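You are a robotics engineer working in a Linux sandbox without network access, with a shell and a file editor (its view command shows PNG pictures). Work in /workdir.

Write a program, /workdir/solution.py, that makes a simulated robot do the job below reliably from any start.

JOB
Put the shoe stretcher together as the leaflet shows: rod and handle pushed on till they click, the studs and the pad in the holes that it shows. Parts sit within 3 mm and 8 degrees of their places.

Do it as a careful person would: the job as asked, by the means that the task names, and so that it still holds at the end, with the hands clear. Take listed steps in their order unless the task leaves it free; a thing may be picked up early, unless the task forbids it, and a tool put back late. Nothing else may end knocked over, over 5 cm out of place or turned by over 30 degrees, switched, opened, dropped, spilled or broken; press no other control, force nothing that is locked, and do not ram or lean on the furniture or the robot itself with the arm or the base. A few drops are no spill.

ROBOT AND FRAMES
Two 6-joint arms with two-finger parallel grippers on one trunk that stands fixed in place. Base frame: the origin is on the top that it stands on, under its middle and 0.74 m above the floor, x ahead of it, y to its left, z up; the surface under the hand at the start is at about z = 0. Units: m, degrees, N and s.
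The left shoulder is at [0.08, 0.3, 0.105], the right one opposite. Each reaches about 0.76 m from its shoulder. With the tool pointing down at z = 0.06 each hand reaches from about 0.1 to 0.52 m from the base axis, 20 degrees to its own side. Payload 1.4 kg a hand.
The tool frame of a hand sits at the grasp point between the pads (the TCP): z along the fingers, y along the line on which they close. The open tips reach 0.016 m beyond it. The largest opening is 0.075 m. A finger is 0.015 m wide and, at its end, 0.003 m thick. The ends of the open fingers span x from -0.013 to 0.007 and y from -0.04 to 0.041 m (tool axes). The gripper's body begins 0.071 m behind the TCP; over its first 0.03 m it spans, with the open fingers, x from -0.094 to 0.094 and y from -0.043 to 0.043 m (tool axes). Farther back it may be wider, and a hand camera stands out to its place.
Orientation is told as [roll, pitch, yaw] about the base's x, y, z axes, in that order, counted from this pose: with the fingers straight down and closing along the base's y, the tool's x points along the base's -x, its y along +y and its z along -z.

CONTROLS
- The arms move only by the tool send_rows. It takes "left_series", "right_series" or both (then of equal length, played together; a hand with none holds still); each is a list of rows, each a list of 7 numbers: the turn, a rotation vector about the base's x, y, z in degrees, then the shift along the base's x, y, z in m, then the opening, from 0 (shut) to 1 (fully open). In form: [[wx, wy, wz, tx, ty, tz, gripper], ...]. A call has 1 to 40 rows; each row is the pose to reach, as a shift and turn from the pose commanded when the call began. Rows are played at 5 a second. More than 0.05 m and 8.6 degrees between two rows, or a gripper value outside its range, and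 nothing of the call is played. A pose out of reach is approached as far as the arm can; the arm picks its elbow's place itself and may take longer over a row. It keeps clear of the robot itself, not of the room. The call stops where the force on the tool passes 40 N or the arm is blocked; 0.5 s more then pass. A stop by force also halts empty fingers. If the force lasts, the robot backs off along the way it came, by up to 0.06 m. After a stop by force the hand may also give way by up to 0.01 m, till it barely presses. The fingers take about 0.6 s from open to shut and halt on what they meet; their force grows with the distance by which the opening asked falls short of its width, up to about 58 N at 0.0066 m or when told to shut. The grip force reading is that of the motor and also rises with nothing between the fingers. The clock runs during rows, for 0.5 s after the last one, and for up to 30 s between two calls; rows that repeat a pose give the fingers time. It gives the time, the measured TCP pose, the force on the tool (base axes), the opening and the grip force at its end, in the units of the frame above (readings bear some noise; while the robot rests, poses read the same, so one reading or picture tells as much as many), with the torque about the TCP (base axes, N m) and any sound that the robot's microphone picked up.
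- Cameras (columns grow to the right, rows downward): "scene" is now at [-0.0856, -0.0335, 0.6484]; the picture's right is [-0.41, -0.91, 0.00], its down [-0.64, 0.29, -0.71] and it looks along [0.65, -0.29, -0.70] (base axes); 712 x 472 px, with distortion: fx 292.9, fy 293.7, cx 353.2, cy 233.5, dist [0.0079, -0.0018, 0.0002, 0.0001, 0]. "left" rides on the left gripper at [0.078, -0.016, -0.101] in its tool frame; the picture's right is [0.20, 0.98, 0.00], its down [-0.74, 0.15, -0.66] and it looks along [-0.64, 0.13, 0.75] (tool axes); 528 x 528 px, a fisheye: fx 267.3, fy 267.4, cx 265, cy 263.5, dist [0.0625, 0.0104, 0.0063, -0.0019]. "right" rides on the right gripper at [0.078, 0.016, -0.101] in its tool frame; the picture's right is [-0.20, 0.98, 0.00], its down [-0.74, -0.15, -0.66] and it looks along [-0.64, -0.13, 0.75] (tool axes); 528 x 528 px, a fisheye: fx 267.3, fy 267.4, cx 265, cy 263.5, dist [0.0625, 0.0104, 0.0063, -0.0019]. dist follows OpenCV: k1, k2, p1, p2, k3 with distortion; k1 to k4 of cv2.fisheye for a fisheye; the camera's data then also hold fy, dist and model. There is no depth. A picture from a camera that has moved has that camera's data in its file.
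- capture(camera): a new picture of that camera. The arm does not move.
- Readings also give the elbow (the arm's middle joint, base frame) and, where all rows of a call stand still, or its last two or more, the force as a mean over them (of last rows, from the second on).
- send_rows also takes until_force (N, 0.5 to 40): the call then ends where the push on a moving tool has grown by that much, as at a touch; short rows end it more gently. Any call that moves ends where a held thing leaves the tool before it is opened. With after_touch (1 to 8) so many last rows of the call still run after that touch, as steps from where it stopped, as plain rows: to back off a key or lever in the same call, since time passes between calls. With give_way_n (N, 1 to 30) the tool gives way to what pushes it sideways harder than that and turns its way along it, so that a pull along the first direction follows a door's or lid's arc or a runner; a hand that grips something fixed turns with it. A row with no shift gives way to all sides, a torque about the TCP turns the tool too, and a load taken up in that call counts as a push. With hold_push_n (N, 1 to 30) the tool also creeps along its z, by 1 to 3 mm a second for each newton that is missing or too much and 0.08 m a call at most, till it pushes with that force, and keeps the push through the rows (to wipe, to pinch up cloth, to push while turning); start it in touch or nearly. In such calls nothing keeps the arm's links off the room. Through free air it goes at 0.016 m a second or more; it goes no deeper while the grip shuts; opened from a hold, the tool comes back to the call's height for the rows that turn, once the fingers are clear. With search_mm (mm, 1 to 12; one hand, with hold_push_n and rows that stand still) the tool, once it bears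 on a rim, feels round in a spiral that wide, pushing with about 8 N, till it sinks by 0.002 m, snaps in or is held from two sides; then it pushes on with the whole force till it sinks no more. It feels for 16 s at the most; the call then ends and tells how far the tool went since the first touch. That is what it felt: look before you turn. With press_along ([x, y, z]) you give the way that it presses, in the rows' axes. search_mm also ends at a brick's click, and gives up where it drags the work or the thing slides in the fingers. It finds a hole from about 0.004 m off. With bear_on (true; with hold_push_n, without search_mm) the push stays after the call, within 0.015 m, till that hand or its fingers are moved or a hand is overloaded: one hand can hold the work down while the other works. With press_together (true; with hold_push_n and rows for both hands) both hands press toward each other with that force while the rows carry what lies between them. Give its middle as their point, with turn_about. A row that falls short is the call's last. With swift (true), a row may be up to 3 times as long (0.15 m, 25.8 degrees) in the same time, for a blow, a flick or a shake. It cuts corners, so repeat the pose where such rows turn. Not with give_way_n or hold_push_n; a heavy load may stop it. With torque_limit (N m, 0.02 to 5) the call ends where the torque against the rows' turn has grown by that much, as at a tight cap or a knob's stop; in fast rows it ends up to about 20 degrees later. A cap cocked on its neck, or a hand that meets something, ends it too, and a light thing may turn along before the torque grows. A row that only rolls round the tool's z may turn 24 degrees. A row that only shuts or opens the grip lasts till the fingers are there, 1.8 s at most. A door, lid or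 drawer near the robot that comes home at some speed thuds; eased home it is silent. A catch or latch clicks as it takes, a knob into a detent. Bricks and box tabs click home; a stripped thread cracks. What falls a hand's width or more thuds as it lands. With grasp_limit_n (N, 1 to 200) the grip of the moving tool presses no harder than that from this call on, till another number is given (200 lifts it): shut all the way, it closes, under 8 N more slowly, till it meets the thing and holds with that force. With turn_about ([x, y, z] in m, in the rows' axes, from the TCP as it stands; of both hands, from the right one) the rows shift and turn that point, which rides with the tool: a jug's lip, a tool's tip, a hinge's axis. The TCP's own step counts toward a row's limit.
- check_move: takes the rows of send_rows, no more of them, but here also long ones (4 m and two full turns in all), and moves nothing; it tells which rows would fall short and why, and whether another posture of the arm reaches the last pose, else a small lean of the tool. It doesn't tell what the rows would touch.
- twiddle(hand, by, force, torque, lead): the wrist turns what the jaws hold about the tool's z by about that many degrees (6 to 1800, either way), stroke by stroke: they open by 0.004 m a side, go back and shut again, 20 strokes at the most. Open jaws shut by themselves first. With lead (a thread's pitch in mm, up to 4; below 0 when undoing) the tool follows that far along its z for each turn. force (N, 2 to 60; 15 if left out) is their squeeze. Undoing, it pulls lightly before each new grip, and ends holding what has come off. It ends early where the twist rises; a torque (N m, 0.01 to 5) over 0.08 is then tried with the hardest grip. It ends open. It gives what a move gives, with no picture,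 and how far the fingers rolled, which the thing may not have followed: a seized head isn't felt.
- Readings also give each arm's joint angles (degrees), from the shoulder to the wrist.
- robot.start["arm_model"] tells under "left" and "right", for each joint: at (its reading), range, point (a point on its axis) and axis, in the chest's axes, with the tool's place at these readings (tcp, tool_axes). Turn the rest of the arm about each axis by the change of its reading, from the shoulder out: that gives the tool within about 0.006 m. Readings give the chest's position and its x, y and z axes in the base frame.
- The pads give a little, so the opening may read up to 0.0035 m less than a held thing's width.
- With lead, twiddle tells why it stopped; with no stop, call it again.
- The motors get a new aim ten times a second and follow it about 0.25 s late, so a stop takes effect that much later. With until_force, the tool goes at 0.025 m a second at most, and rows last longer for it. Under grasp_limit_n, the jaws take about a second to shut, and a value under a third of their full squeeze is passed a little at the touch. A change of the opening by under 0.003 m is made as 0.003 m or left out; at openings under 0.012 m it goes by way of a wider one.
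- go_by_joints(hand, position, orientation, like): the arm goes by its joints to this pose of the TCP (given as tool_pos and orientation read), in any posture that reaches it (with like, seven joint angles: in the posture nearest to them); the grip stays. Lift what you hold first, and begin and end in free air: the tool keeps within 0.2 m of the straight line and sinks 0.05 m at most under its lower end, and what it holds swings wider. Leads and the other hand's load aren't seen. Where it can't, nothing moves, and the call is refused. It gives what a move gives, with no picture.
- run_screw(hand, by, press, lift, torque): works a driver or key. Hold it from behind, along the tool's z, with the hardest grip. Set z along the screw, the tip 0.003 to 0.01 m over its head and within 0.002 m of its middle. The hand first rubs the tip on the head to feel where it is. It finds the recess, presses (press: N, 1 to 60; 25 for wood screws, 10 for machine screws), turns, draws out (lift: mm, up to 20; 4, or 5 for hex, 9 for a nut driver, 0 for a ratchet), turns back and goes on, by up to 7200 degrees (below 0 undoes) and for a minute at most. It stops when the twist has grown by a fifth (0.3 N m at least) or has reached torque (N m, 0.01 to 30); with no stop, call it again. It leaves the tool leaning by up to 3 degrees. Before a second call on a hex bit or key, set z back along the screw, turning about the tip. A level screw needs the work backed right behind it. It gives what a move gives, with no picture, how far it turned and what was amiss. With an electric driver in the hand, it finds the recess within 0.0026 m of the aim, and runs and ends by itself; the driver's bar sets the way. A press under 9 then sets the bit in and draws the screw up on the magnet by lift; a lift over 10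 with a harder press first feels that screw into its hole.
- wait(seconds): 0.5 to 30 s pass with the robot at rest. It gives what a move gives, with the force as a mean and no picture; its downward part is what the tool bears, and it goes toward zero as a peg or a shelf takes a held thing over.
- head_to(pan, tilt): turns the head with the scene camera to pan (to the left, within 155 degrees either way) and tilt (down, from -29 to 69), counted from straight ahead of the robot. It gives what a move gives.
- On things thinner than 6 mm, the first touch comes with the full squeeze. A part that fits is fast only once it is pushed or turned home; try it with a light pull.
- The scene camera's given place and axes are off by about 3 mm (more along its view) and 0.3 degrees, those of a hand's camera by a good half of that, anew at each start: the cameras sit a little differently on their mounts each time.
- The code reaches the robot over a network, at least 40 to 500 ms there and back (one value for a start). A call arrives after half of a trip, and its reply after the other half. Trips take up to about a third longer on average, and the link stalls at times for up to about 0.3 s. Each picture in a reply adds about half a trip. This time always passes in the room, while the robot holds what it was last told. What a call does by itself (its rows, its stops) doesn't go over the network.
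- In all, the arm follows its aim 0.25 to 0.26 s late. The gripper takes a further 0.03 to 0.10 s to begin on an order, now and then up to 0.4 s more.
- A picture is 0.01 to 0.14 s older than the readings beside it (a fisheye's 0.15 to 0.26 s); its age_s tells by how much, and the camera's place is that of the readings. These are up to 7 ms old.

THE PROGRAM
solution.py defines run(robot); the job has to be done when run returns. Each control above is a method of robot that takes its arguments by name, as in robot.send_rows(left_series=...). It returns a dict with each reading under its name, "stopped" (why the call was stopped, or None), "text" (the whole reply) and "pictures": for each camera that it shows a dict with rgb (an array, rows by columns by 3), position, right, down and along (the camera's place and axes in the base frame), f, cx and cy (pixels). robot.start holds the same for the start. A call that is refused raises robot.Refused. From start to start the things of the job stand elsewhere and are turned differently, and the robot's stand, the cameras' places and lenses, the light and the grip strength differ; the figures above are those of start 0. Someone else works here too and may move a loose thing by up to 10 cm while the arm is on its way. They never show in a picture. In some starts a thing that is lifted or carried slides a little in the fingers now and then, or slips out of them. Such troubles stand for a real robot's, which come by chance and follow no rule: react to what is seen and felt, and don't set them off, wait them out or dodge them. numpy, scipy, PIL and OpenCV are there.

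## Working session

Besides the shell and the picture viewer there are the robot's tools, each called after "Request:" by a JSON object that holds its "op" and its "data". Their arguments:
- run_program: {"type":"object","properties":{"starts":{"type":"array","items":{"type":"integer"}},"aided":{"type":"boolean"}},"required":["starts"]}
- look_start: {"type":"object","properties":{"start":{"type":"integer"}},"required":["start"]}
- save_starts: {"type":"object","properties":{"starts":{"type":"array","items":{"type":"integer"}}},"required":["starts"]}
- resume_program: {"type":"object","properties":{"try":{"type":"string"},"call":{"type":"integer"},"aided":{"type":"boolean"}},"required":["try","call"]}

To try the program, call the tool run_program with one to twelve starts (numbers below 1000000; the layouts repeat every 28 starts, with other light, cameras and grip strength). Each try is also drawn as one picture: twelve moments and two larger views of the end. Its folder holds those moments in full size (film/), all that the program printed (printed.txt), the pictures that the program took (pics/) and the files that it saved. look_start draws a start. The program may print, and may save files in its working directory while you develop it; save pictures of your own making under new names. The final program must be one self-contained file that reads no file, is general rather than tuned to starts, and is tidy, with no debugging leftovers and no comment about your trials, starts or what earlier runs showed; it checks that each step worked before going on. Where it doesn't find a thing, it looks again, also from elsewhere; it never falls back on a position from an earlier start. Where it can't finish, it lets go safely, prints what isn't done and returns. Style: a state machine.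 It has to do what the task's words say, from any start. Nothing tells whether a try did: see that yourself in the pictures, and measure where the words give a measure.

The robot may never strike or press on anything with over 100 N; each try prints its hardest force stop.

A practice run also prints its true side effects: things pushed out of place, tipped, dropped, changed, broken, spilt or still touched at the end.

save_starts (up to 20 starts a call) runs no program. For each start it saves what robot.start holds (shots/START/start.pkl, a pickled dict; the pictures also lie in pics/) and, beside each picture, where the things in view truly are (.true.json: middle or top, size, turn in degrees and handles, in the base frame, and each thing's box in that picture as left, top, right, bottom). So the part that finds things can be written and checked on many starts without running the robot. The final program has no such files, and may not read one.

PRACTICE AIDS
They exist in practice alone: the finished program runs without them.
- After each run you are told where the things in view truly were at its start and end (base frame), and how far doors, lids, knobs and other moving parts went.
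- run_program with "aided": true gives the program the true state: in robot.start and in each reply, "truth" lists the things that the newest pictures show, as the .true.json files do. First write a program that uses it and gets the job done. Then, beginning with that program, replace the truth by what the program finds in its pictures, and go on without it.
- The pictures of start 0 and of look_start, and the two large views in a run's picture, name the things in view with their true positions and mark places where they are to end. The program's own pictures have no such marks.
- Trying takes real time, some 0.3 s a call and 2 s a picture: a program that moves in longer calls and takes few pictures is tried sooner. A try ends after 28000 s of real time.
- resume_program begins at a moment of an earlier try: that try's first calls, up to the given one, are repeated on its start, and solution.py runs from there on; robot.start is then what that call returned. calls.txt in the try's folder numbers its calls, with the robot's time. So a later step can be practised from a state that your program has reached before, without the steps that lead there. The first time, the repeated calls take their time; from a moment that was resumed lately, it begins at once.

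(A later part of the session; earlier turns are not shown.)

```bash
cd /workdir && ls src && grep -n "BOARD_LENGTH" src/*.py; grep -n "trial" src/*.py; awk 'length>130 {print FILENAME": "FNR": "$0}' src/*.py; head -30 src/a_geometry.py; grep -n "cost" src/f_job.py
```

```text
a_geometry.py
b2_parts.py
b3_parts.py
b_shapes.py
c2_search.py
c_vision.py
d_motion.py
e2_eyes.py
e_plan.py
f_job.py
src/b2_parts.py:5:BOARD_LENGTH, BOARD_WIDTH = 0.6, 0.33
src/c2_search.py:66:    trials, result = [], []
src/c2_search.py:72:        trials.append((scores.max(), shift(places.reshape(-1, 3)[scores.argmax()]) @ turn(yaw * EZ)))
src/c2_search.py:73:    for score, pose in sorted(trials, key=lambda trial: -trial[0]):
src/e2_eyes.py:85:            trial = self.total(matches, name)
src/e2_eyes.py:86:            if trial.confirms() and trial.agreed > 1.15 * match.agreed + 5:
src/e2_eyes.py:87:                self.matches, match, prior = matches, trial, loosened
src/e2_eyes.py:156:        prior, trials = world.snapshot(), []
src/e2_eyes.py:162:                trials.append(((2 * match.agreed - match.telling) * weight, match, world.pose(name), world.snapshot()))
src/e2_eyes.py:164:        if not trials:
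src/e2_eyes.py:166:        score, match, pose, state = max(trials, key=lambda trial: trial[0])
src/e2_eyes.py:167:        rivals = [trial[0] for trial in trials if unlike(name, pose, trial[2])]
src/d_motion.py: 281:         for room, berth in ((TRAVEL_GAP, 2), (TRAVEL_GAP / 2, 3.5), (TRAVEL_GAP / 2, 2), (TRAVEL_GAP / 5, 4), (TRAVEL_GAP / 5, 1)):
src/e_plan.py: 113:     return 0.005 * max(len(list(itertools.takewhile(lambda entry: obstacles.solids_gap([entry], 3 * MM) >= 3 * MM, board))) - 1, 0)
import collections
import contextlib
import enum
import functools
import itertools
import math
import re

import cv2
import numpy as np
from scipy.spatial import ConvexHull
from scipy.spatial.transform import Rotation

# ---------------------------------------------------------------- geometry
# Metres and radians; a pose is a 4 x 4 matrix.

MM = 0.001
DEG = math.pi / 180
EX, EY, EZ = np.eye(3)


def skew(v):
    return np.array([[0, -v[2], v[1]], [v[2], 0, -v[0]], [-v[1], v[0], 0]])


def unit(v):
    return v / np.maximum(np.linalg.norm(v, axis=-1, keepdims=True), 1e-12)


def turn(vector):
135:        cost, joints, side = min(plans, key=lambda plan: plan[0], default=(math.inf, None, None))
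```

```bash
cd /workdir && cat dev/build.py && cat dev/ed.py && wc -l src/*.py
```

```text
import sys,glob
ORDER=['a_geometry','b_shapes','b2_parts','b3_parts','c_vision','c2_search','d_motion','e_plan','e2_eyes','f_job']
text=''.join(open('/workdir/src/%s.py'%f).read() for f in ORDER)
for extra in sys.argv[1:]:
    text+='\n\n'+open('/workdir/dev/'+extra+'.py').read()
open('/workdir/solution.py','w').write(text)
compile(text,'solution.py','exec')
print(len(text.splitlines()),'lines')
def sub(p,*pairs):
    p='/workdir/'+(p if '/' in p else 'src/'+p)+'.py';s=open(p).read()
    for a,b in pairs:
        assert s.count(a)==1,(p,a,s.count(a))
        s=s.replace(a,b)
    open(p,'w').write(s)
   196 src/a_geometry.py
   115 src/b2_parts.py
    95 src/b3_parts.py
    75 src/b_shapes.py
   103 src/c2_search.py
   473 src/c_vision.py
   323 src/d_motion.py
   197 src/e2_eyes.py
   315 src/e_plan.py
   667 src/f_job.py
  2559 total
```

```bash
cd /workdir && cp -r src src_v10 && sed -n 1,12p src/b2_parts.py; grep -n "BOARD_WIDTH" src/*.py; sed -n 55,85p src/c2_search.py; sed -n 76,92p src/e2_eyes.py; sed -n 148,175p src/e2_eyes.py; sed -n 272,292p src/d_motion.py; sed -n 100,115p src/e_plan.py; sed -n 120,145p src/f_job.py
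```

```text
# Each part's frame has its origin on the side that goes on first and x along the way it comes off.
# The board's frame lies on the mat, x along the board toward the stretcher's handle, y toward the leaflet.

MAT_HEIGHT, RACK_HEIGHT = 0.009, 0.0073
BOARD_LENGTH, BOARD_WIDTH = 0.6, 0.33
AXIS_HEIGHT = 24  # mm, of the bores in both blocks
UP = frame(EZ, -EX, (0, 0, 0))
HOLES = [(-117.05, 17, 2.23), (-117.05, -17, 2.23), (-92.05, 17, 5.64), (-92.05, -17, 5.64),
         (-67.05, 17, 9.41), (-67.05, -17, 9.41), (-40.05, 0, 14.98)]


def board_solids():
src/b2_parts.py:5:BOARD_LENGTH, BOARD_WIDTH = 0.6, 0.33
src/e_plan.py:135:    poses = {side: np.array([shift(x, sign * (BOARD_WIDTH / 2 + 4 * MM), TIP_HALF_WIDTH * math.sin(abs(pitch)) - 0.0075)
    step = 0.006
    xs, ys = np.arange(-0.2, 1.0, step), np.arange(-0.9, 0.9, step)
    places = box(xs, ys, (MAT_HEIGHT,)).reshape(len(xs), len(ys), 3)
    pixels = picture.pixels(carry(inverse(world.camera_pose(picture)), places))
    free = sample(open_view(world, picture, ()), pixels) > 0.9
    colours = sample(cv2.medianBlur(picture.raw, 5), pixels)
    green = np.log((colours[..., 1] + 4) / (colours[..., 0] + 4))
    greenest = free & (green >= np.percentile(green[free], 97.5))
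    picture.balance(np.median(colours[greenest], axis=0))
    mat = ((sample(picture.mask("mat"), pixels) - 0.5) * free).astype(np.float32)
    offsets = box(*[np.arange(-60, 61) * step] * 2, (0,)).reshape(121, 121, 3)
    trials, result = [], []
    for yaw in np.arange(0, 360, 3) * DEG:
        u, v, _ = np.moveaxis(offsets @ turn(yaw * EZ)[:3, :3], -1, 0)
        template = 2.0 * ((abs(u) < 0.29) & (v > -0.03) & (v < 0.157)) - ((abs(u) < 0.32) & (abs(v) < 0.18))
        template -= 2.0 * (np.hypot((u + 0.144) / 0.076, (v - 0.04) / 0.039) < 1)
        scores = cv2.filter2D(mat, -1, template.astype(np.float32), borderType=cv2.BORDER_CONSTANT) * step ** 2
        trials.append((scores.max(), shift(places.reshape(-1, 3)[scores.argmax()]) @ turn(yaw * EZ)))
    for score, pose in sorted(trials, key=lambda trial: -trial[0]):
        if score > 0.02 and all(angle_between(pose[:3, 0], other[:3, 0]) > 8 * DEG for other in result):
            result.append(pose)
    return result[:4]


def floor_under(world, point):
    """The point straight below on the rack, the mat or the table."""
    for name, solid in (("rack", SHAPES["rack"][0]), ("board", SHAPES["board"][1])):
        if (np.abs(carry(inverse(world.pose(name)), point)) <= solid.corners.max(0))[:2].all():
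            return np.array([*point[:2], MAT_HEIGHT + RACK_HEIGHT * (name == "rack")])
    return point * [1, 1, 0]

        """Tries whether a thing that matches badly has moved a little, else counts it lost. Gives the prior to go on with."""
        world, match = self.world, self.total(self.matches, name)
        held = world.root(name) in SIDES
        if name not in self.lost and match.telling >= 15 and match.share < (0.9 if held else 0.7):
            best = world.snapshot()
            world.restore(prior)
            world.loosen(name, SLIPPED if held else PUSHED)
            loosened = world.snapshot()
            matches = self.fit((*fresh, name))
            trial = self.total(matches, name)
            if trial.confirms() and trial.agreed > 1.15 * match.agreed + 5:
                self.matches, match, prior = matches, trial, loosened
            else:
                world.restore(best)
        large = name == "toe" or (held and PARTS[name].on_rod)
        if name != "rack" and match.refutes(45 if large else 15, 0.25 if held else 0.4):
            self.lost.add(name)
                pose = shift(places[scores[row].argmax()]) @ attitudes[row]
                if len(best) < (4 if poses else 10) and all(unlike(name, pose, other) for other in best):
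                    best.append(pose)
            poses += best
        guesses = [("board", inverse(world.pose("board")) @ pose, LYING if name in PARTS else 2 * SLID,
                    1 if is_usual(name, pose) else 0.7) for pose in poses]
        guesses += [("toe", pose, spread(3, 1.5), 1) for pose in part_way_on(name)]
        guesses += [("rack", ON_RACK[name], spread(3, 4 * np.abs(ON_RACK[name][0, :3]) + 1.5), 1.3)] if name in ON_RACK else []
        prior, trials = world.snapshot(), []
        for parent, local, leeway, weight in guesses:
            world.place(name, parent, local, leeway)
            match = world.fit(self.picture, [name], REACHES[2:])[name]
            corners = carry(inverse(world.camera_pose(self.picture)) @ world.pose(name), solid.corners)
            if self.picture.shows(self.picture.pixels(corners)).mean() > 0.8:
                trials.append(((2 * match.agreed - match.telling) * weight, match, world.pose(name), world.snapshot()))
            world.restore(prior)
        if not trials:
            return False
        score, match, pose, state = max(trials, key=lambda trial: trial[0])
        rivals = [trial[0] for trial in trials if unlike(name, pose, trial[2])]
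        if name in ("toe", "heel") and match.telling < 45:
            return False
        if not match.confirms() or match.share < 0.7 or score < 1.15 * max(rivals, default=0):
            return False
        world.restore(state)
        self.lost.discard(name)
        return True

            q = self.world.joints_for(side, tool)
            if joint_room(q).min() >= (JOINT_MARGIN / 2 if tool is tools[-1] else JOINT_MARGIN):
                return q
        raise Trouble(f"the {side} hand can't reach its goal")

    def travel(self, side, goal):
        """Goes round all things to the joint angles `goal`."""
        world = self.world
        opening = world.opening[side] if self.width[side] else max(world.opening[side], self.asked_opening[side])
        for room, berth in ((TRAVEL_GAP, 2), (TRAVEL_GAP / 2, 3.5), (TRAVEL_GAP / 2, 2), (TRAVEL_GAP / 5, 4), (TRAVEL_GAP / 5, 1)):
            corners = find_route(Obstacles(world, side, berth=berth), world.joints[side], goal, opening, room, self.dice)
            if corners:
                self.shakes[side] = 0
                stride = 0.01 + room * (0.4 if self.width[side] else 1)
                return self.play(side, dense(side, [self.aim[side]] + corners[1:], stride) + [goal] * 3)
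        raise Trouble(f"no free way for the {side} hand")

    def line(self, side, tools, step):
        """The path along which the hand goes straight from its aim to one pose after the other."""
        path = []
        for start, end in zip([self.world.hand_at(side, self.aim[side]), *tools], tools):
    def extra_cost(index):
        q = world.joints_for(side, tools[index])
        free = is_sound(side, q) and obstacles.gap(q, MAX_OPENING, 0.035) >= 0.035
        return 0 if free and not world.hidden(point[None], eyes[index], blinds)[0] else math.inf

    cost, index = cheapest(costs, extra_cost)
    return cost, None if index is None else world.joints_for(side, tools[index])


def room_to_draw(world):
    """How far the board can be slid along its length toward the robot."""
    obstacles = Obstacles(world, "left", [*world.family("board"), "right", "right arm"])
    board = [(SHAPES["board"][1], raised(world.pose("board"), 4 * MM) @ shift(-way, 0, 0)) for way in np.arange(0, 0.1, 0.005)]
    return 0.005 * max(len(list(itertools.takewhile(lambda entry: obstacles.solids_gap([entry], 3 * MM) >= 3 * MM, board))) - 1, 0)


        for distance in (0.035, 0.018, 0, 0, 0, 0, 0):
            goal = world.pose(target) @ tool
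            if target in self.eyes.lost or np.linalg.norm(goal[:3, 3] - planned[:3, 3]) > 0.02:
                raise Trouble(f"the {target} is not where it was")
            if (np.abs(carry(inverse(goal), world.pose(side)[:3, 3])) < tolerance).all():
                return
            rig.settle(side, backed_off(goal, distance), 1.0 if distance else 0.7)
            self.look(side)
        if np.linalg.norm(carry(inverse(goal), world.pose(side)[:3, 3])) > 4 * MM:
            raise Trouble(f"the {side} hand doesn't get to the {target}")

    def view(self, point, shunned=()):
        """Looks at a point with the hand that can do so best; tells whether one can."""
        plans = [(*plan_view(self.world, side, point, shunned), side) for side in SIDES
                 if side != self.holder and not self.world.load(side)]
        cost, joints, side = min(plans, key=lambda plan: plan[0], default=(math.inf, None, None))
        if joints is not None:
            self.rig.travel(side, joints)
            self.look(side)
        return joints is not None

    def withdraw(self, side, opening, distance=0.04):
        self.rig.set_opening(side, opening)
        self.rig.move(side, backed_off(self.world.pose(side), distance))

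    def hold_toe(self, side, fork):
```

```bash
cd /workdir && cat src/f_job.py | head -330
```

```text
# ---------------------------------------------------------------- the job

PARKED = {"left": np.array([60, -15, 95, 75, 0, 0]) * DEG, "right": np.array([-60, -15, 95, 75, 0, 0]) * DEG}
LOOKOUTS = [(0.24, 0.06), (0.08, 0.06), (0.15, -0.1), (-0.1, -0.1), (-0.2, 0.08), (0.15, -0.22), (-0.1, -0.22)]
BEFORE_MOUTH, FORK_PLAY = 6 * MM, 6 * MM
# Where a mouth is felt for, beside where it is seen, and the ways of feeling: (depth, aside, aside).
TRIES = np.array([(0, 0), (0, 0), (0, 1.5), (0, -1.5), (1.5, 0), (-1.5, 0), (0, 3), (0, -3)]) * MM
STRAIGHT_ON = np.array([(-BEFORE_MOUTH, 0, 0), (12 * MM, 0, 0)])
ROUND_AND_ON = np.array([(3 + 4 * t, 4.5 * t * math.cos(15 * t), 4.5 * t * math.sin(15 * t)) for t in np.linspace(0, 1, 21)]
                        + [(8, 0, 0), (20, 0, 0)]) * MM
HOME, NEARLY_HOME = 2.5 * MM, 7 * MM  # the handle pushes the spacer and the heel block the rest of their way
DELIVERED = 0.85  # the share of a push that is left once arms and parts have given way
MOST_SETBACKS, MOST_STEPS = 10, 500
FAR, TOO_FAR = 0.63, 0.665  # from both arms' feet: a part that is hard to take, and one that can't be taken


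class State(enum.Enum):
    """Each state is named after the method of Job that does its work and gives the next state."""

    SURVEY = "survey"
    CHOOSE = "choose"
    FIND = "find"
    PLAN = "plan"
    DRAW_BOARD = "draw_board"
    DRAW_RACK = "draw_rack"
    MAKE_ROOM = "make_room"
    TAKE = "take"
    PUT_DOWN = "put_down"
    LINE_UP = "line_up"
    ENGAGE = "engage"
    SEAT = "seat"
    LET_GO = "let_go"
    CHECK = "check"
    RECOVER = "recover"
    INSPECT = "inspect"
    RETURN_BOARD = "return_board"
    FINISH = "finish"
    GIVE_UP = "give_up"
    DONE = "done"


class Job:
    """name: the part in work. leg: its present carry. holder: the hand that backs the toe block.

    home: the parts that are on. crowded: those that the arms have no room to work at together.
    drawn: how far the board has been drawn toward the robot.
    """

    def __init__(self, robot):
        self.rig = Rig(robot)
        self.world, self.eyes = self.rig.world, Eyes(self.rig)
        self.home, self.clicked, self.crowded = set(), set(), set()
        self.name = self.leg = self.holder = self.fork = self.problem = None
        self.misses, self.drawn = 0, 0.0
        self.setbacks, self.failed = collections.Counter(), collections.defaultdict(list)

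    def run(self):
        state = State.SURVEY
        for count in itertools.count():
            if state is State.DONE:
                return
            state = self.step(State.GIVE_UP if count == MOST_STEPS else state)

    def step(self, state):
        try:
            return getattr(self, state.value)()
        except (Trouble, ValueError) as trouble:
            self.problem = trouble
            self.setbacks[self.name] += 1
            return State.RECOVER if self.setbacks[self.name] < MOST_SETBACKS else State.GIVE_UP

    # -- what the states share

    def look(self, side, *needed, fresh=()):
        self.eyes.look(side, fresh)
        for name in needed:
            if name in self.eyes.lost:
                raise Trouble(f"the {name} is not where it was")

    def seat_pose(self, name):
        return self.world.pose("toe") @ PARTS[name].seat

    def off_seat(self, name):
        """Where a part's mouth is, as seen from its seat: x is how far it has yet to go."""
        return carry(inverse(self.seat_pose(name)), self.world.pose(name)[:3, 3])

    def is_engaged(self, name):
        off, askew = self.off_seat(name), angle_between(self.world.pose(name)[:3, 0], self.seat_pose(name)[:3, 0])
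        return -0.01 < off[0] < PARTS[name].entry - 6 * MM and np.linalg.norm(off[1:]) < 8 * MM and askew < 20 * DEG

    def held(self):
        """The hand that has the part in work with its grip as it is now, or None."""
        if self.leg is None or self.world.root(self.name) is None:
            return None
        side, grip = self.leg.side, self.leg.grip
        mounts = grip.mounts and self.name not in self.eyes.lost
        mounts &= not PARTS[self.name].on_rod or self.setbacks[self.name] % 4 != 3
        return side, Grip(0, self.world.relative(side, self.name), grip.point, grip.width, mounts, grip.excess)

    def distance(self, name):
        """How far a part is from the nearer arm's foot."""
        middle = carry(self.world.pose(name), SHAPES[name][0].centre)
        return min(np.linalg.norm((middle - SHOULDER[side])[:2]) for side in SIDES)

    def goal(self, distance, aside=(0, 0)):
        """The hand's pose that holds the part a distance before its seat."""
        pose = self.seat_pose(self.name) @ shift(distance, *aside) @ self.leg.goal
        return pose @ inverse(self.world.relative(self.name, self.leg.side))

    def approach(self, side, target, tool, tolerance):
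        """Brings the open hand to the pose `tool` in a thing's frame, looking at the thing on the way."""
        rig, world = self.rig, self.world
        planned = world.pose(target) @ tool
        rig.travel(side, rig.joints_for(side, backed_off(planned, HOVER), backed_off(planned, 0.045)))
        self.look(side, target)
        if not self.eyes.total(self.eyes.matches, target).confirms():
            self.eyes.lost.add(target)
        for distance in (0.035, 0.018, 0, 0, 0, 0, 0):
            goal = world.pose(target) @ tool
            if target in self.eyes.lost or np.linalg.norm(goal[:3, 3] - planned[:3, 3]) > 0.02:
                raise Trouble(f"the {target} is not where it was")
            if (np.abs(carry(inverse(goal), world.pose(side)[:3, 3])) < tolerance).all():
                return
            rig.settle(side, backed_off(goal, distance), 1.0 if distance else 0.7)
            self.look(side)
        if np.linalg.norm(carry(inverse(goal), world.pose(side)[:3, 3])) > 4 * MM:
            raise Trouble(f"the {side} hand doesn't get to the {target}")

    def view(self, point, shunned=()):
        """Looks at a point with the hand that can do so best; tells whether one can."""
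        plans = [(*plan_view(self.world, side, point, shunned), side) for side in SIDES
                 if side != self.holder and not self.world.load(side)]
        cost, joints, side = min(plans, key=lambda plan: plan[0], default=(math.inf, None, None))
        if joints is not None:
            self.rig.travel(side, joints)
            self.look(side)
        return joints is not None

    def withdraw(self, side, opening, distance=0.04):
        self.rig.set_opening(side, opening)
        self.rig.move(side, backed_off(self.world.pose(side), distance))

    def hold_toe(self, side, fork):
        """Stands a hand's fingers before the toe block's nose, unless they stand there already."""
        rig, world = self.rig, self.world
        if self.holder == side and np.linalg.norm(carry(inverse(self.fork), world.relative(side, "toe")[:3, 3])) < 0.02:
            return
        self.leave_toe()
        rig.set_opening(side, MAX_OPENING)
        self.approach(side, "toe", fork, 2.5 * MM)
        self.holder, self.fork = side, fork
        rig.set_opening(side, FORK_OPENING)
        self.nudge_toe(0)
        self.look(side, "toe")

    def nudge_toe(self, distance):
        """Brings the fork up to the nose and pushes the toe block on by a distance."""
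        self.rig.glide(self.holder, self.world.pose("toe") @ shift(FORK_PLAY + distance, 0, 0) @ self.fork)
        self.world.bodies["toe"].local = self.world.bodies["toe"].local @ shift(distance, 0, 0)
        self.world.loosen("toe", 2 * SLID)

    def leave_toe(self):
        side, self.holder = self.holder, None
        if side:
            self.rig.relax([side])
            self.rig.set_opening(side, MAX_OPENING)
            self.rig.move(side, raised(backed_off(self.world.pose(side), 0.05), 0.02))
            self.world.loosen("toe", SLID)

    def park(self, side):
        if side == self.holder:
            self.leave_toe()
        if np.abs(self.world.joints[side] - PARKED[side]).max() > 8 * DEG:
            self.rig.travel(side, PARKED[side])

    def has_room_to_take(self):
        """Whether the part can be taken while the other hand stands at the toe block."""
        world, side, other = self.world, self.leg.side, OTHER[self.leg.side]
        tool, fork = world.pose(self.name) @ self.leg.grip.tool, world.joints_for(other, world.pose("toe") @ self.leg.fork)
        return self.name not in self.crowded and all(
            arms_gap({side: world.joints_for(side, backed_off(tool, way)), other: fork}) > BERTH for way in (0, HOVER))

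    def holder_lean(self, push):
        return {self.holder: holding_lean(self.world, self.holder, self.world.joints[self.holder], push)}

    def brace(self):
        """Has the fork press on the mat."""
        if self.leg.fork is not None and not self.rig.lean[self.holder].any():
            self.rig.exert(self.holder_lean(0))

    def look_at_work(self, touching=False):
        """Looks at the held part before its seat; a touch moves things and bends the arm."""
        world, side = self.world, self.leg.side
        world.loosen("toe", spread([0, 0, 0.4], [1.5, 0.5, 0]) * (1 if touching else 0.4))
        if touching:
            world.loosen("board", spread([0, 0, 0.03], [0.2, 0.2, 0]))
            world.loosen(self.name, spread(0.3, 0.1))
            world.loosen_arm(side, 0.5)
        self.look(side, self.name, "toe", fresh=[self.name] * touching)

    def look_from_aside(self):
        """A hand's own camera hardly tells how far off its load is, but that of the holding hand does."""
        prior, lost = self.world.snapshot(), set(self.eyes.lost)
        self.world.loosen(self.name, SLIPPED)
        self.eyes.look(self.leg.side, fresh=[self.name])
        self.world.loosen_arm(self.holder, 0.5)
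        self.eyes.look(self.holder)
        if not self.eyes.matches[self.name].confirms():
            self.world.restore(prior)
            self.eyes.lost = lost

    def has_slipped(self):
        """Whether the hand is so far off its planned place on the part that it has to be planned anew."""
        tool, planned = self.world.relative(self.leg.side, self.name), self.leg.grip.tool
        corners = [(0, 0, 0), HAND_CAMERA[self.leg.side][:3, 3]]
        return (np.linalg.norm(carry(tool, corners) - carry(planned, corners), axis=1) > [4 * MM, 7 * MM]).any()

    def has_clicked(self):
        if self.rig.clicks:
            self.clicked.add(self.name)
        return PARTS[self.name].clicks and self.name in self.clicked

    def push(self, side, part):
        """Pushes the part home, ever harder until it clicks, with the other hand against the toe block."""
        rig, world = self.rig, self.world
        seat = self.seat_pose(self.name)
        lean = lean_for(world, side, world.joints[side], -seat[:3, 0], seat[:3, 3])
        with contextlib.suppress(Trouble):  # a stop only ends the push; what it did is seen afterwards
            for force in np.arange(6, part.push / DELIVERED, 2) if part.clicks else [part.push]:
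                leans = {side: force * lean, **(self.holder_lean(force) if part.on_rod else {})}
                lags = {arm: rig.aim[arm] + rig.bias[arm] + leans[arm] - world.joints[arm] for arm in leans}
                if self.has_clicked() or not all(bearable(world.joints[arm], lag) for arm, lag in lags.items()):
                    break
                rig.exert(leans)
        rig.relax([side])  # first, or the fork's aim would rise into this arm's
        rig.relax()

    def back_out(self):
        """Draws the held part straight back if it is at or past its mouth."""
        side, off, entry = self.leg.side, self.off_seat(self.name), PARTS[self.name].entry
        if -0.01 < off[0] < entry + 0.01 and np.linalg.norm(off[1:]) < 0.015:
            way = self.seat_pose(self.name)[:3, 0] * (entry + 0.012 - off[0])
            self.rig.glide(side, shift(way) @ self.world.pose(side), step=4 * MM)

    def bring_near(self):
        """Has the held part a little way before the place where it goes on."""
        side, entry = self.leg.side, PARTS[self.name].entry
        self.back_out()
        if np.linalg.norm(self.off_seat(self.name) - (entry + 0.012) * EX) > 0.02:
            tools = [raised(self.goal(entry + way * MM), height * MM) for way, height in ((15, 15), (14, 10), (12, 6))]
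            self.rig.travel(side, self.rig.joints_for(side, *tools))
            self.look(side, self.name, "toe")

    def lose(self, name):
        """Tells the model that a part has fallen somewhere."""
        self.world.attach(name, "board")
        self.world.loosen(name, LYING)
        self.eyes.lost.add(name)
        self.eyes.tumbled.add(name)
        self.home.discard(name)
        self.clicked.discard(name)

    def set_down_here(self):
        """The last resort for a held part: lowers it on to whatever is below and lets it go."""
        rig, world, name, side = self.rig, self.world, self.name, self.leg.side
        self.back_out()
        corners = np.vstack([carry(world.pose(name), solid.corners) for solid in SHAPES[name]])
        floor = floor_under(world, corners.mean(0))[2]
        with contextlib.suppress(Trouble):
            rig.glide(side, raised(world.pose(side), floor - corners[:, 2].min()), step=4 * MM)
        rig.set_opening(side, self.leg.grip.opening(0.018))
        self.lose(name)
        rig.move(side, backed_off(world.pose(side), 0.04))

    def slide_board(self, distance):
        """Squeezes the board between both hands and slides it along its length, pushing no harder than it takes."""
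        rig, world = self.rig, self.world
        self.leave_toe()
        poses = plan_squeeze(world, distance)
        if poses is None:
            raise Trouble("there is no room to take hold of the board")

        def beside(side, gap, height):
            return world.pose("board") @ shift(0, math.copysign(gap, poses[side][1, 3]), height) @ poses[side]

        for side in SIDES:
            rig.set_opening(side, 0)
            rig.travel(side, rig.joints_for(side, beside(side, 6 * MM, 0.04)))
            for height in (0.012, 0):
                self.look(side)
                rig.settle(side, beside(side, 4 * MM, height))
        first, tools = world.pose("board"), {side: beside(side, 0, 0) for side in SIDES}
        drawn, push, gone = self.drawn, 0, 0
        with contextlib.suppress(Trouble):  # a stop only ends the slide; how far it got is seen afterwards
            for _ in range(45):
                aim = shift(first[:3, 0] * (gone + np.clip(distance - gone, -0.008, 0.008)))
                aims = {side: rig.joints_for(side, aim @ tools[side]) for side in SIDES}
                leans = {side: lean_for(world, side, aims[side], squeezing_force(first, side, SQUEEZE, push),
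                                        carry(aim @ tools[side], TIP_LENGTH * EZ)) for side in SIDES}
                share = min(1, (MOST_LEAN - 2 * DEG) / np.abs([*leans.values()]).max())
                rig.exert({side: share * lean for side, lean in leans.items()}, aims)
                step = np.mean([(world.pose(side) - tools[side])[:3, 3] @ first[:3, 0] for side in SIDES]) - gone
                world.bodies["board"].local = world.pose("board") @ shift(step, 0, 0)
                world.loosen("board", spread([0, 0, 0.1], [1, 1, 0]) * abs(step) / (2 * MM))
                gone, self.drawn = gone + step, drawn - gone - step
                push = np.clip(push + math.copysign(1.5, distance) * (abs(step) < 4 * MM), -0.7 * SQUEEZE, 0.7 * SQUEEZE)
                if (distance - gone) * np.sign(distance) < 4 * MM:
                    break
        rig.exert({side: np.zeros(6) for side in SIDES}, {side: world.joints[side] for side in SIDES})
        for side in SIDES:
            world.loosen_arm(side, 0.3)
            rig.move(side, raised(world.pose(side), 0.05))
            rig.set_opening(side, MAX_OPENING)
        for camera in ("scene", *SIDES):
            self.eyes.look(camera)
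        self.drawn = drawn - carry(inverse(first), world.pose("board")[:3, 3])[0]
        if abs(drawn - self.drawn - distance) > 0.02:
            raise Trouble("the board doesn't slide")

    # -- the states

    def survey(self):
        """Finds the board with what is on it and learns how each hand's camera truly looks."""
        rig, world, eyes = self.rig, self.world, self.eyes
        pans = [-40, 0, 40, -80, 80]
        while not eyes.locate_board():
            if not pans:
                for side in SIDES:  # a hand may hide it
```

```bash
cd /workdir && cat src/f_job.py | tail -n +331
```

```text
                    rig.move(side, raised(world.pose(side), 0.04))
                raise Trouble("the board is nowhere to be seen")
            rig.call("head_to", pan=pans.pop(0), tilt=50)
        eyes.lost.add("heel")
        eyes.look("scene")
        eyes.locate_leaflet()
        for side in reversed(SIDES):
            joints = plan_view(world, side, carry(world.pose("toe"), [-0.06, 0, 0]))[1]
            if joints is not None:
                rig.travel(side, joints)
                self.look(side)
                eyes.locate_leaflet()
            self.park(side)
        eyes.look("scene")
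        eyes.locate_leaflet()
        self.name = next(iter(PARTS))
        return State.CHOOSE

    def choose(self):
        """Takes up the first step of the leaflet that isn't done."""
        if self.held():
            return State.FIND if "toe" in self.eyes.lost else State.PLAN
        to_do = [name for name in PARTS if name not in self.home]
        self.name, self.leg = to_do[0] if to_do else "toe", None
        if self.eyes.lost & {"toe", "heel", self.name}:
            return State.FIND
        if any(self.distance(name) > TOO_FAR for name in to_do) and room_to_draw(self.world) > 0.02:
            return State.DRAW_BOARD
        if self.name == "handle" and self.world.bodies["handle"].parent == "rack" and self.distance("handle") > FAR - 0.01:
            if self.world.relative("rack", "board")[0, 3] > -RACK_WAY / 2:
                return State.DRAW_RACK
        return State.PLAN if to_do else State.INSPECT

    def draw_board(self):
        """Brings the board within reach."""
        self.slide_board(-room_to_draw(self.world))
        return State.CHOOSE

    def draw_rack(self):
        """Brings the handle within reach: the fingertips draw the rack a little nearer by its empty cradle."""
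        rig, world = self.rig, self.world
        for side in SIDES:
            self.park(side)
        hook = plan_hook(world)
        if hook is None:
            raise Trouble("there is no room to take hold of the rack")
        side, tool = hook
        rig.set_opening(side, 0)
        rig.travel(side, rig.joints_for(side, raised(world.pose("rack") @ tool, HOVER)))
        for height in (0.02, 0):
            self.look(side)
            rig.settle(side, raised(world.pose("rack") @ tool, height))
        start, axis = world.pose("rack") @ tool, world.pose("rack")[:3, 0]
        for way in HOOK_PLAY + RACK_WAY + np.arange(0, 0.06, 0.005):
            rig.glide(side, shift(-way * axis) @ start, step=2.5 * MM)
            gone = (start - world.pose(side))[:3, 3] @ axis - HOOK_PLAY
            if gone > RACK_WAY - 4 * MM:
                break
        world.bodies["rack"].local = world.bodies["rack"].local @ shift(-gone, 0, 0)
        world.loosen("rack", 3 * SLID)
        free = shift(HOOK_PLAY * axis) @ world.pose(side)
        rig.move(side, free, raised(free, HOVER))
        rig.set_opening(side, MAX_OPENING)
        self.look(side)
        self.view(world.pose("handle")[:3, 3])
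        if world.relative("rack", "board")[0, 3] > -RACK_WAY / 2:
            raise Trouble("the rack doesn't slide")
        return State.CHOOSE

    def find(self):
        """Looks for a lost thing: where the scene camera suggests, where it was, then all round."""
        world, eyes = self.world, self.eyes
        name = next(name for name in ("toe", "heel", self.name) if name in eyes.lost)
        places = [floor_under(world, world.pose(name)[:3, 3])] if world.is_known(name) else []
        eyes.look("scene")
        hints = eyes.patches(name, 2)
        places = [place for _, place in hints[:1]] + places + [place for _, place in hints[1:]]
        shunned = []
        if name == "toe" or self.held():
            self.leave_toe()
        for place in places + [carry(world.pose("board"), [*spot, 0]) for spot in LOOKOUTS] + places:
            if self.view(place, shunned):
                if name not in eyes.lost or eyes.search(name):
                    return State.CHOOSE
                shunned.append(world.camera_pose(eyes.picture)[:3, 3])
                if len(shunned) > 2:
                    eyes.tumbled.add(name)
        for side in SIDES:
            self.park(side)
        raise Trouble(f"the {name} is nowhere to be seen")

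    def plan(self):
        world, name, held = self.world, self.name, self.held()
        engaged = self.is_engaged(name) and not held
        planner = Planner(world, name, engaged, held, self.failed[name])
        leg = planner.first_leg() or (held and planner.last_leg())
        if leg is None:
            if held:
                self.set_down_here()
            elif self.distance(name) > FAR - 0.04 and not self.drawn and room_to_draw(world) > 0.02:
                return State.DRAW_BOARD
            self.eyes.lost.add(name)
            raise Trouble(f"the {name} is out of reach")
        self.leg, body = leg, world.bodies[name]
        if engaged:
            world.attach(name, "toe")
            body.local = PARTS[name].seat @ shift(self.off_seat(name)[0], 0, 0) @ leg.goal
        else:
            body.local = body.local @ leg.twin
        return State.MAKE_ROOM

    def make_room(self):
        """Has the other hand back the toe block if the part goes on the rod, else keep away."""
        side, other = self.leg.side, OTHER[self.leg.side]
        backs = self.leg.fork is not None and (self.held() or self.is_engaged(self.name) or self.has_room_to_take())
        if not backs or self.holder != other:
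            self.park(other)
            if backs and self.held():
                self.bring_near()
            elif backs or self.holder:
                self.park(side)
        if backs:
            self.hold_toe(other, self.leg.fork)
        return State.TAKE if not self.held() else State.LINE_UP if self.leg.mounts else State.PUT_DOWN

    def take(self):
        rig, world, name, side, grip = self.rig, self.world, self.name, self.leg.side, self.leg.grip
        engaged = self.is_engaged(name)
        rig.set_opening(side, grip.opening(0.018))
        self.approach(side, name, grip.tool, np.array([1.8, 1.8, 1.3]) * MM)
        rig.set_opening(side, 0)
        if not -3.5 * MM < world.opening[side] - grip.width < grip.excess + 1 * MM:
            raise Trouble(f"the fingers did not close on the {name}")
        rig.width[side] = grip.width
        world.attach(name, side)
        world.loosen(name, spread([4, 0.7, 4], [0.4, 2, 0.4]) * (2.5 if grip.excess else 1))
        if not grip.excess:
            world.constrain(name, side, lambda pose: np.array([carry(pose, grip.point)[1] / (0.2 * MM),
                                                               *pose[[0, 2], :3] @ grip.tool[:3, 1] / (0.5 * DEG)]))
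        self.misses = rig.clicks = 0
        if engaged:
            return State.SEAT
        lifts = [raised(world.pose(side), height) for height in (0.03, 0.02)]
        lifts = [tool for tool in lifts if joint_room(world.joints_for(side, tool)).min() > JOINT_MARGIN]
        rig.move(side, lifts[0] if lifts else raised(backed_off(world.pose(side), 0.01), 0.01), step=0.008)
        world.loosen("rack", SLID)
        world.loosen(name, spread(0.5, 0.2))
        self.look(side, name, fresh=[name])
        return State.MAKE_ROOM if self.leg.mounts else State.PLAN

    def put_down(self):
        """Sets the part on the mat, to take it anew."""
        rig, world, name, side = self.rig, self.world, self.name, self.leg.side

        def goal(height):
            return raised(world.pose("board") @ self.leg.goal @ inverse(world.relative(name, side)), height)

        self.back_out()
        rig.travel(side, rig.joints_for(side, goal(LIFT), goal(0.015)))
        self.look(side)
        if not self.has_slipped():
            rig.settle(side, goal(6 * MM))
            self.look(side)
        if self.has_slipped():
            return State.PLAN
        rig.glide(side, goal(-1.5 * MM))
        rig.set_opening(side, self.leg.grip.opening(0.018))
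        world.place(name, "board", shift(*(world.relative(name, "board") - self.leg.goal)[:2, 3], 0) @ self.leg.goal, LYING)
        rig.move(side, backed_off(world.pose(side), HOVER))
        self.look(side)
        return State.CHOOSE

    def line_up(self):
        """Brings the part's mouth before the place where it goes on, by sight."""
        rig, name, side, part = self.rig, self.name, self.leg.side, PARTS[self.name]
        aside = TRIES[self.misses] + [0, part.above]
        self.bring_near()
        rig.settle(side, self.goal(part.entry + 0.012, aside))
        if self.misses % 3 == 1 and self.leg.fork is not None:
            self.look_from_aside()
        self.brace()
        self.look_at_work()
        if self.is_engaged(name):
            raise Trouble(f"the {name} doesn't come off again")
        for tolerance in np.array([0.8, 1.0, 1.3, 2, 3]) * MM:
            if self.has_slipped():
                return State.PLAN
            rig.settle(side, self.goal(part.entry + BEFORE_MOUTH, aside))
            self.look_at_work()
            if np.linalg.norm(self.off_seat(name)[1:] - aside) < tolerance:
                return State.ENGAGE
        raise Trouble(f"something keeps the {name} from being lined up")

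    def engage(self):
        """Feels for the mouth: the part gets some millimetres on only where it fits."""
        rig, name, side, part = self.rig, self.name, self.leg.side, PARTS[self.name]
        for way in (STRAIGHT_ON, ROUND_AND_ON):
            rig.glide(side, *[self.goal(part.entry - point[0], TRIES[self.misses] + point[1:]) for point in way], step=2 * MM)
            self.look_at_work(touching=True)
            if self.is_engaged(name):
                self.world.loosen(name, spread(0, np.linalg.norm(self.off_seat(name)[1:]) / MM / 2))
                self.world.constrain(name, "toe", lambda pose: carry(inverse(part.seat), pose[:3, 3])[1:] / (1 * MM))
                return State.SEAT
        self.misses = (self.misses + 1) % len(TRIES)
        if not self.misses:
            raise Trouble(f"the {name} doesn't go on")
        return State.LINE_UP

    def seat(self):
        """Slides the part along to its seat and pushes it home."""
        rig, name, side, part = self.rig, self.name, self.leg.side, PARTS[self.name]
        left = self.off_seat(name)[0]
        self.brace()
        for distance in np.linspace(left, 0, 1 + math.ceil(max(left - 3 * MM, 0) / 0.045))[1:]:
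            rig.glide(side, self.goal(distance), step=2.5 * MM)
            self.look_at_work(touching=True)
            if self.off_seat(name)[0] > distance + 0.02:
                return State.LINE_UP
        self.push(side, part)
        self.look_at_work(touching=True)
        return State.LET_GO

    def let_go(self):
        world, name, part = self.world, self.name, PARTS[self.name]
        self.rig.relax()
        left = 0 if self.has_clicked() else max(self.off_seat(name)[0], 0)
        play = np.abs(part.seat[:3, 0]) * (0 if self.has_clicked() else 3) + 0.2
        world.place(name, "toe", part.seat @ shift(left, 0, 0) @ self.leg.goal, spread([2, 0.2, 0.2], play))
        self.withdraw(self.leg.side, self.leg.grip.opening(0.008))
        world.loosen("toe", SLID)
        if name == "handle" and self.holder:
            self.nudge_toe(4 * MM)  # the heel block lags on the mat, which closes the gaps on the rod
        return State.CHECK

    def check(self):
        """A part that clicks is home once it has clicked, any other if it is seen at its seat."""
        name, part = self.name, PARTS[self.name]
        self.look(self.leg.side)
        if not self.has_clicked():
            if "toe" in self.eyes.lost:
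                raise Trouble("the toe block is not where it was")
            if self.eyes.matches[name].refutes():
                self.lose(name)
                raise Trouble(f"the {name} is not on its seat")
            if part.clicks or self.off_seat(name)[0] > (NEARLY_HOME if part.on_rod else HOME):
                raise Trouble(f"the {name} has not gone home")
        self.home.add(name)
        return State.CHOOSE

    def recover(self):
        """After a setback: goes on with a part that is still held, else gets the hands clear."""
        rig, world, name = self.rig, self.world, self.name
        if self.leg and (self.held() or not self.eyes.lost & {name, "toe"}):
            self.failed[name].append((self.leg.side, self.leg.grip))
        if rig.dropper():
            rig.width[rig.dropper()] = 0.0
            self.lose(name)
        rig.relax()
        empty = [side for side in SIDES if not world.load(side)]
        for side in empty:
            if side != self.holder:
                if rig.asked_opening[side] == 0:
                    rig.set_opening(side, min(world.opening[side] + 0.016, MAX_OPENING))
                if Obstacles(world, side).gap(world.joints[side], world.opening[side], 0.01) < 0.01:
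                    with contextlib.suppress(Trouble):
                        rig.move(side, backed_off(world.pose(side), 0.03))
        if self.held() and np.linalg.norm(self.off_seat(name)) < PARTS[name].entry + 0.02:
            with contextlib.suppress(Trouble):
                self.look_at_work(touching=True)
            if self.has_clicked():
                return State.LET_GO
            if self.is_engaged(name) and "toe" not in self.eyes.lost:
                return State.SEAT if self.setbacks[name] % 2 and name not in self.eyes.lost else State.LET_GO
        if isinstance(self.problem, Crowding):
            self.crowded.add(name)
            for side in 2 * empty:  # one hand may have to go before the other can
                with contextlib.suppress(Trouble):
                    self.park(side)
        return State.CHOOSE if name else State.SURVEY

    def inspect(self):
        """Looks once more at the parts that no click holds; one that has left its hole is taken up again."""
        world, loose = self.world, {name for name, part in PARTS.items() if not part.on_rod}
        for name in loose:
            world.loosen(name, spread(0, 2 * EZ))
        seen, missed, shunned = set(), collections.Counter(), []
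        for _ in range(4):
            if seen != loose and self.view(carry(world.pose("toe"), [-0.08, 0, 0]), shunned):
                shunned.append(world.camera_pose(self.eyes.picture)[:3, 3])
                seen |= {name for name in loose if self.eyes.matches[name].confirms()}
                missed.update(name for name in loose if self.eyes.matches[name].refutes())
        for name in loose - seen:
            if missed[name] > 1:
                self.lose(name)
        self.home -= {name for name in seen if self.off_seat(name)[0] > HOME}
        if len(self.home) < len(PARTS):
            raise Trouble("a part has left its seat")
        return State.RETURN_BOARD

    def return_board(self):
        """Slides the board back to where it was."""
        if abs(self.drawn) > 0.02:
            self.slide_board(self.drawn)
        return State.FINISH

    def finish(self):
        for side in SIDES:
            self.park(side)
        print("The shoe stretcher is put together.")
        return State.DONE

    def give_up(self):
        """Sets down what is held, puts the board back and clears the hands, as far as that goes."""
        def set_down():
            self.rig.relax()
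            if self.held() and self.is_engaged(self.name):
                self.let_go()
            elif self.held():
                self.leg = Planner(self.world, self.name, held=self.held()).last_leg() or self.leg
                if not self.leg.mounts:
                    self.put_down()

        def let_go_anyway():
            if self.held():
                self.set_down_here()

        if self.name:
            for action in (set_down, let_go_anyway, self.return_board, *[functools.partial(self.park, side) for side in SIDES]):
                with contextlib.suppress(Trouble, ValueError):
                    action()
        missing = [name for name in PARTS if name not in self.home] or ["clearing up"]
        print(f"Not done: {', '.join(missing)} ({self.problem}).")
        return State.DONE


def run(robot):
    Job(robot).run()
```

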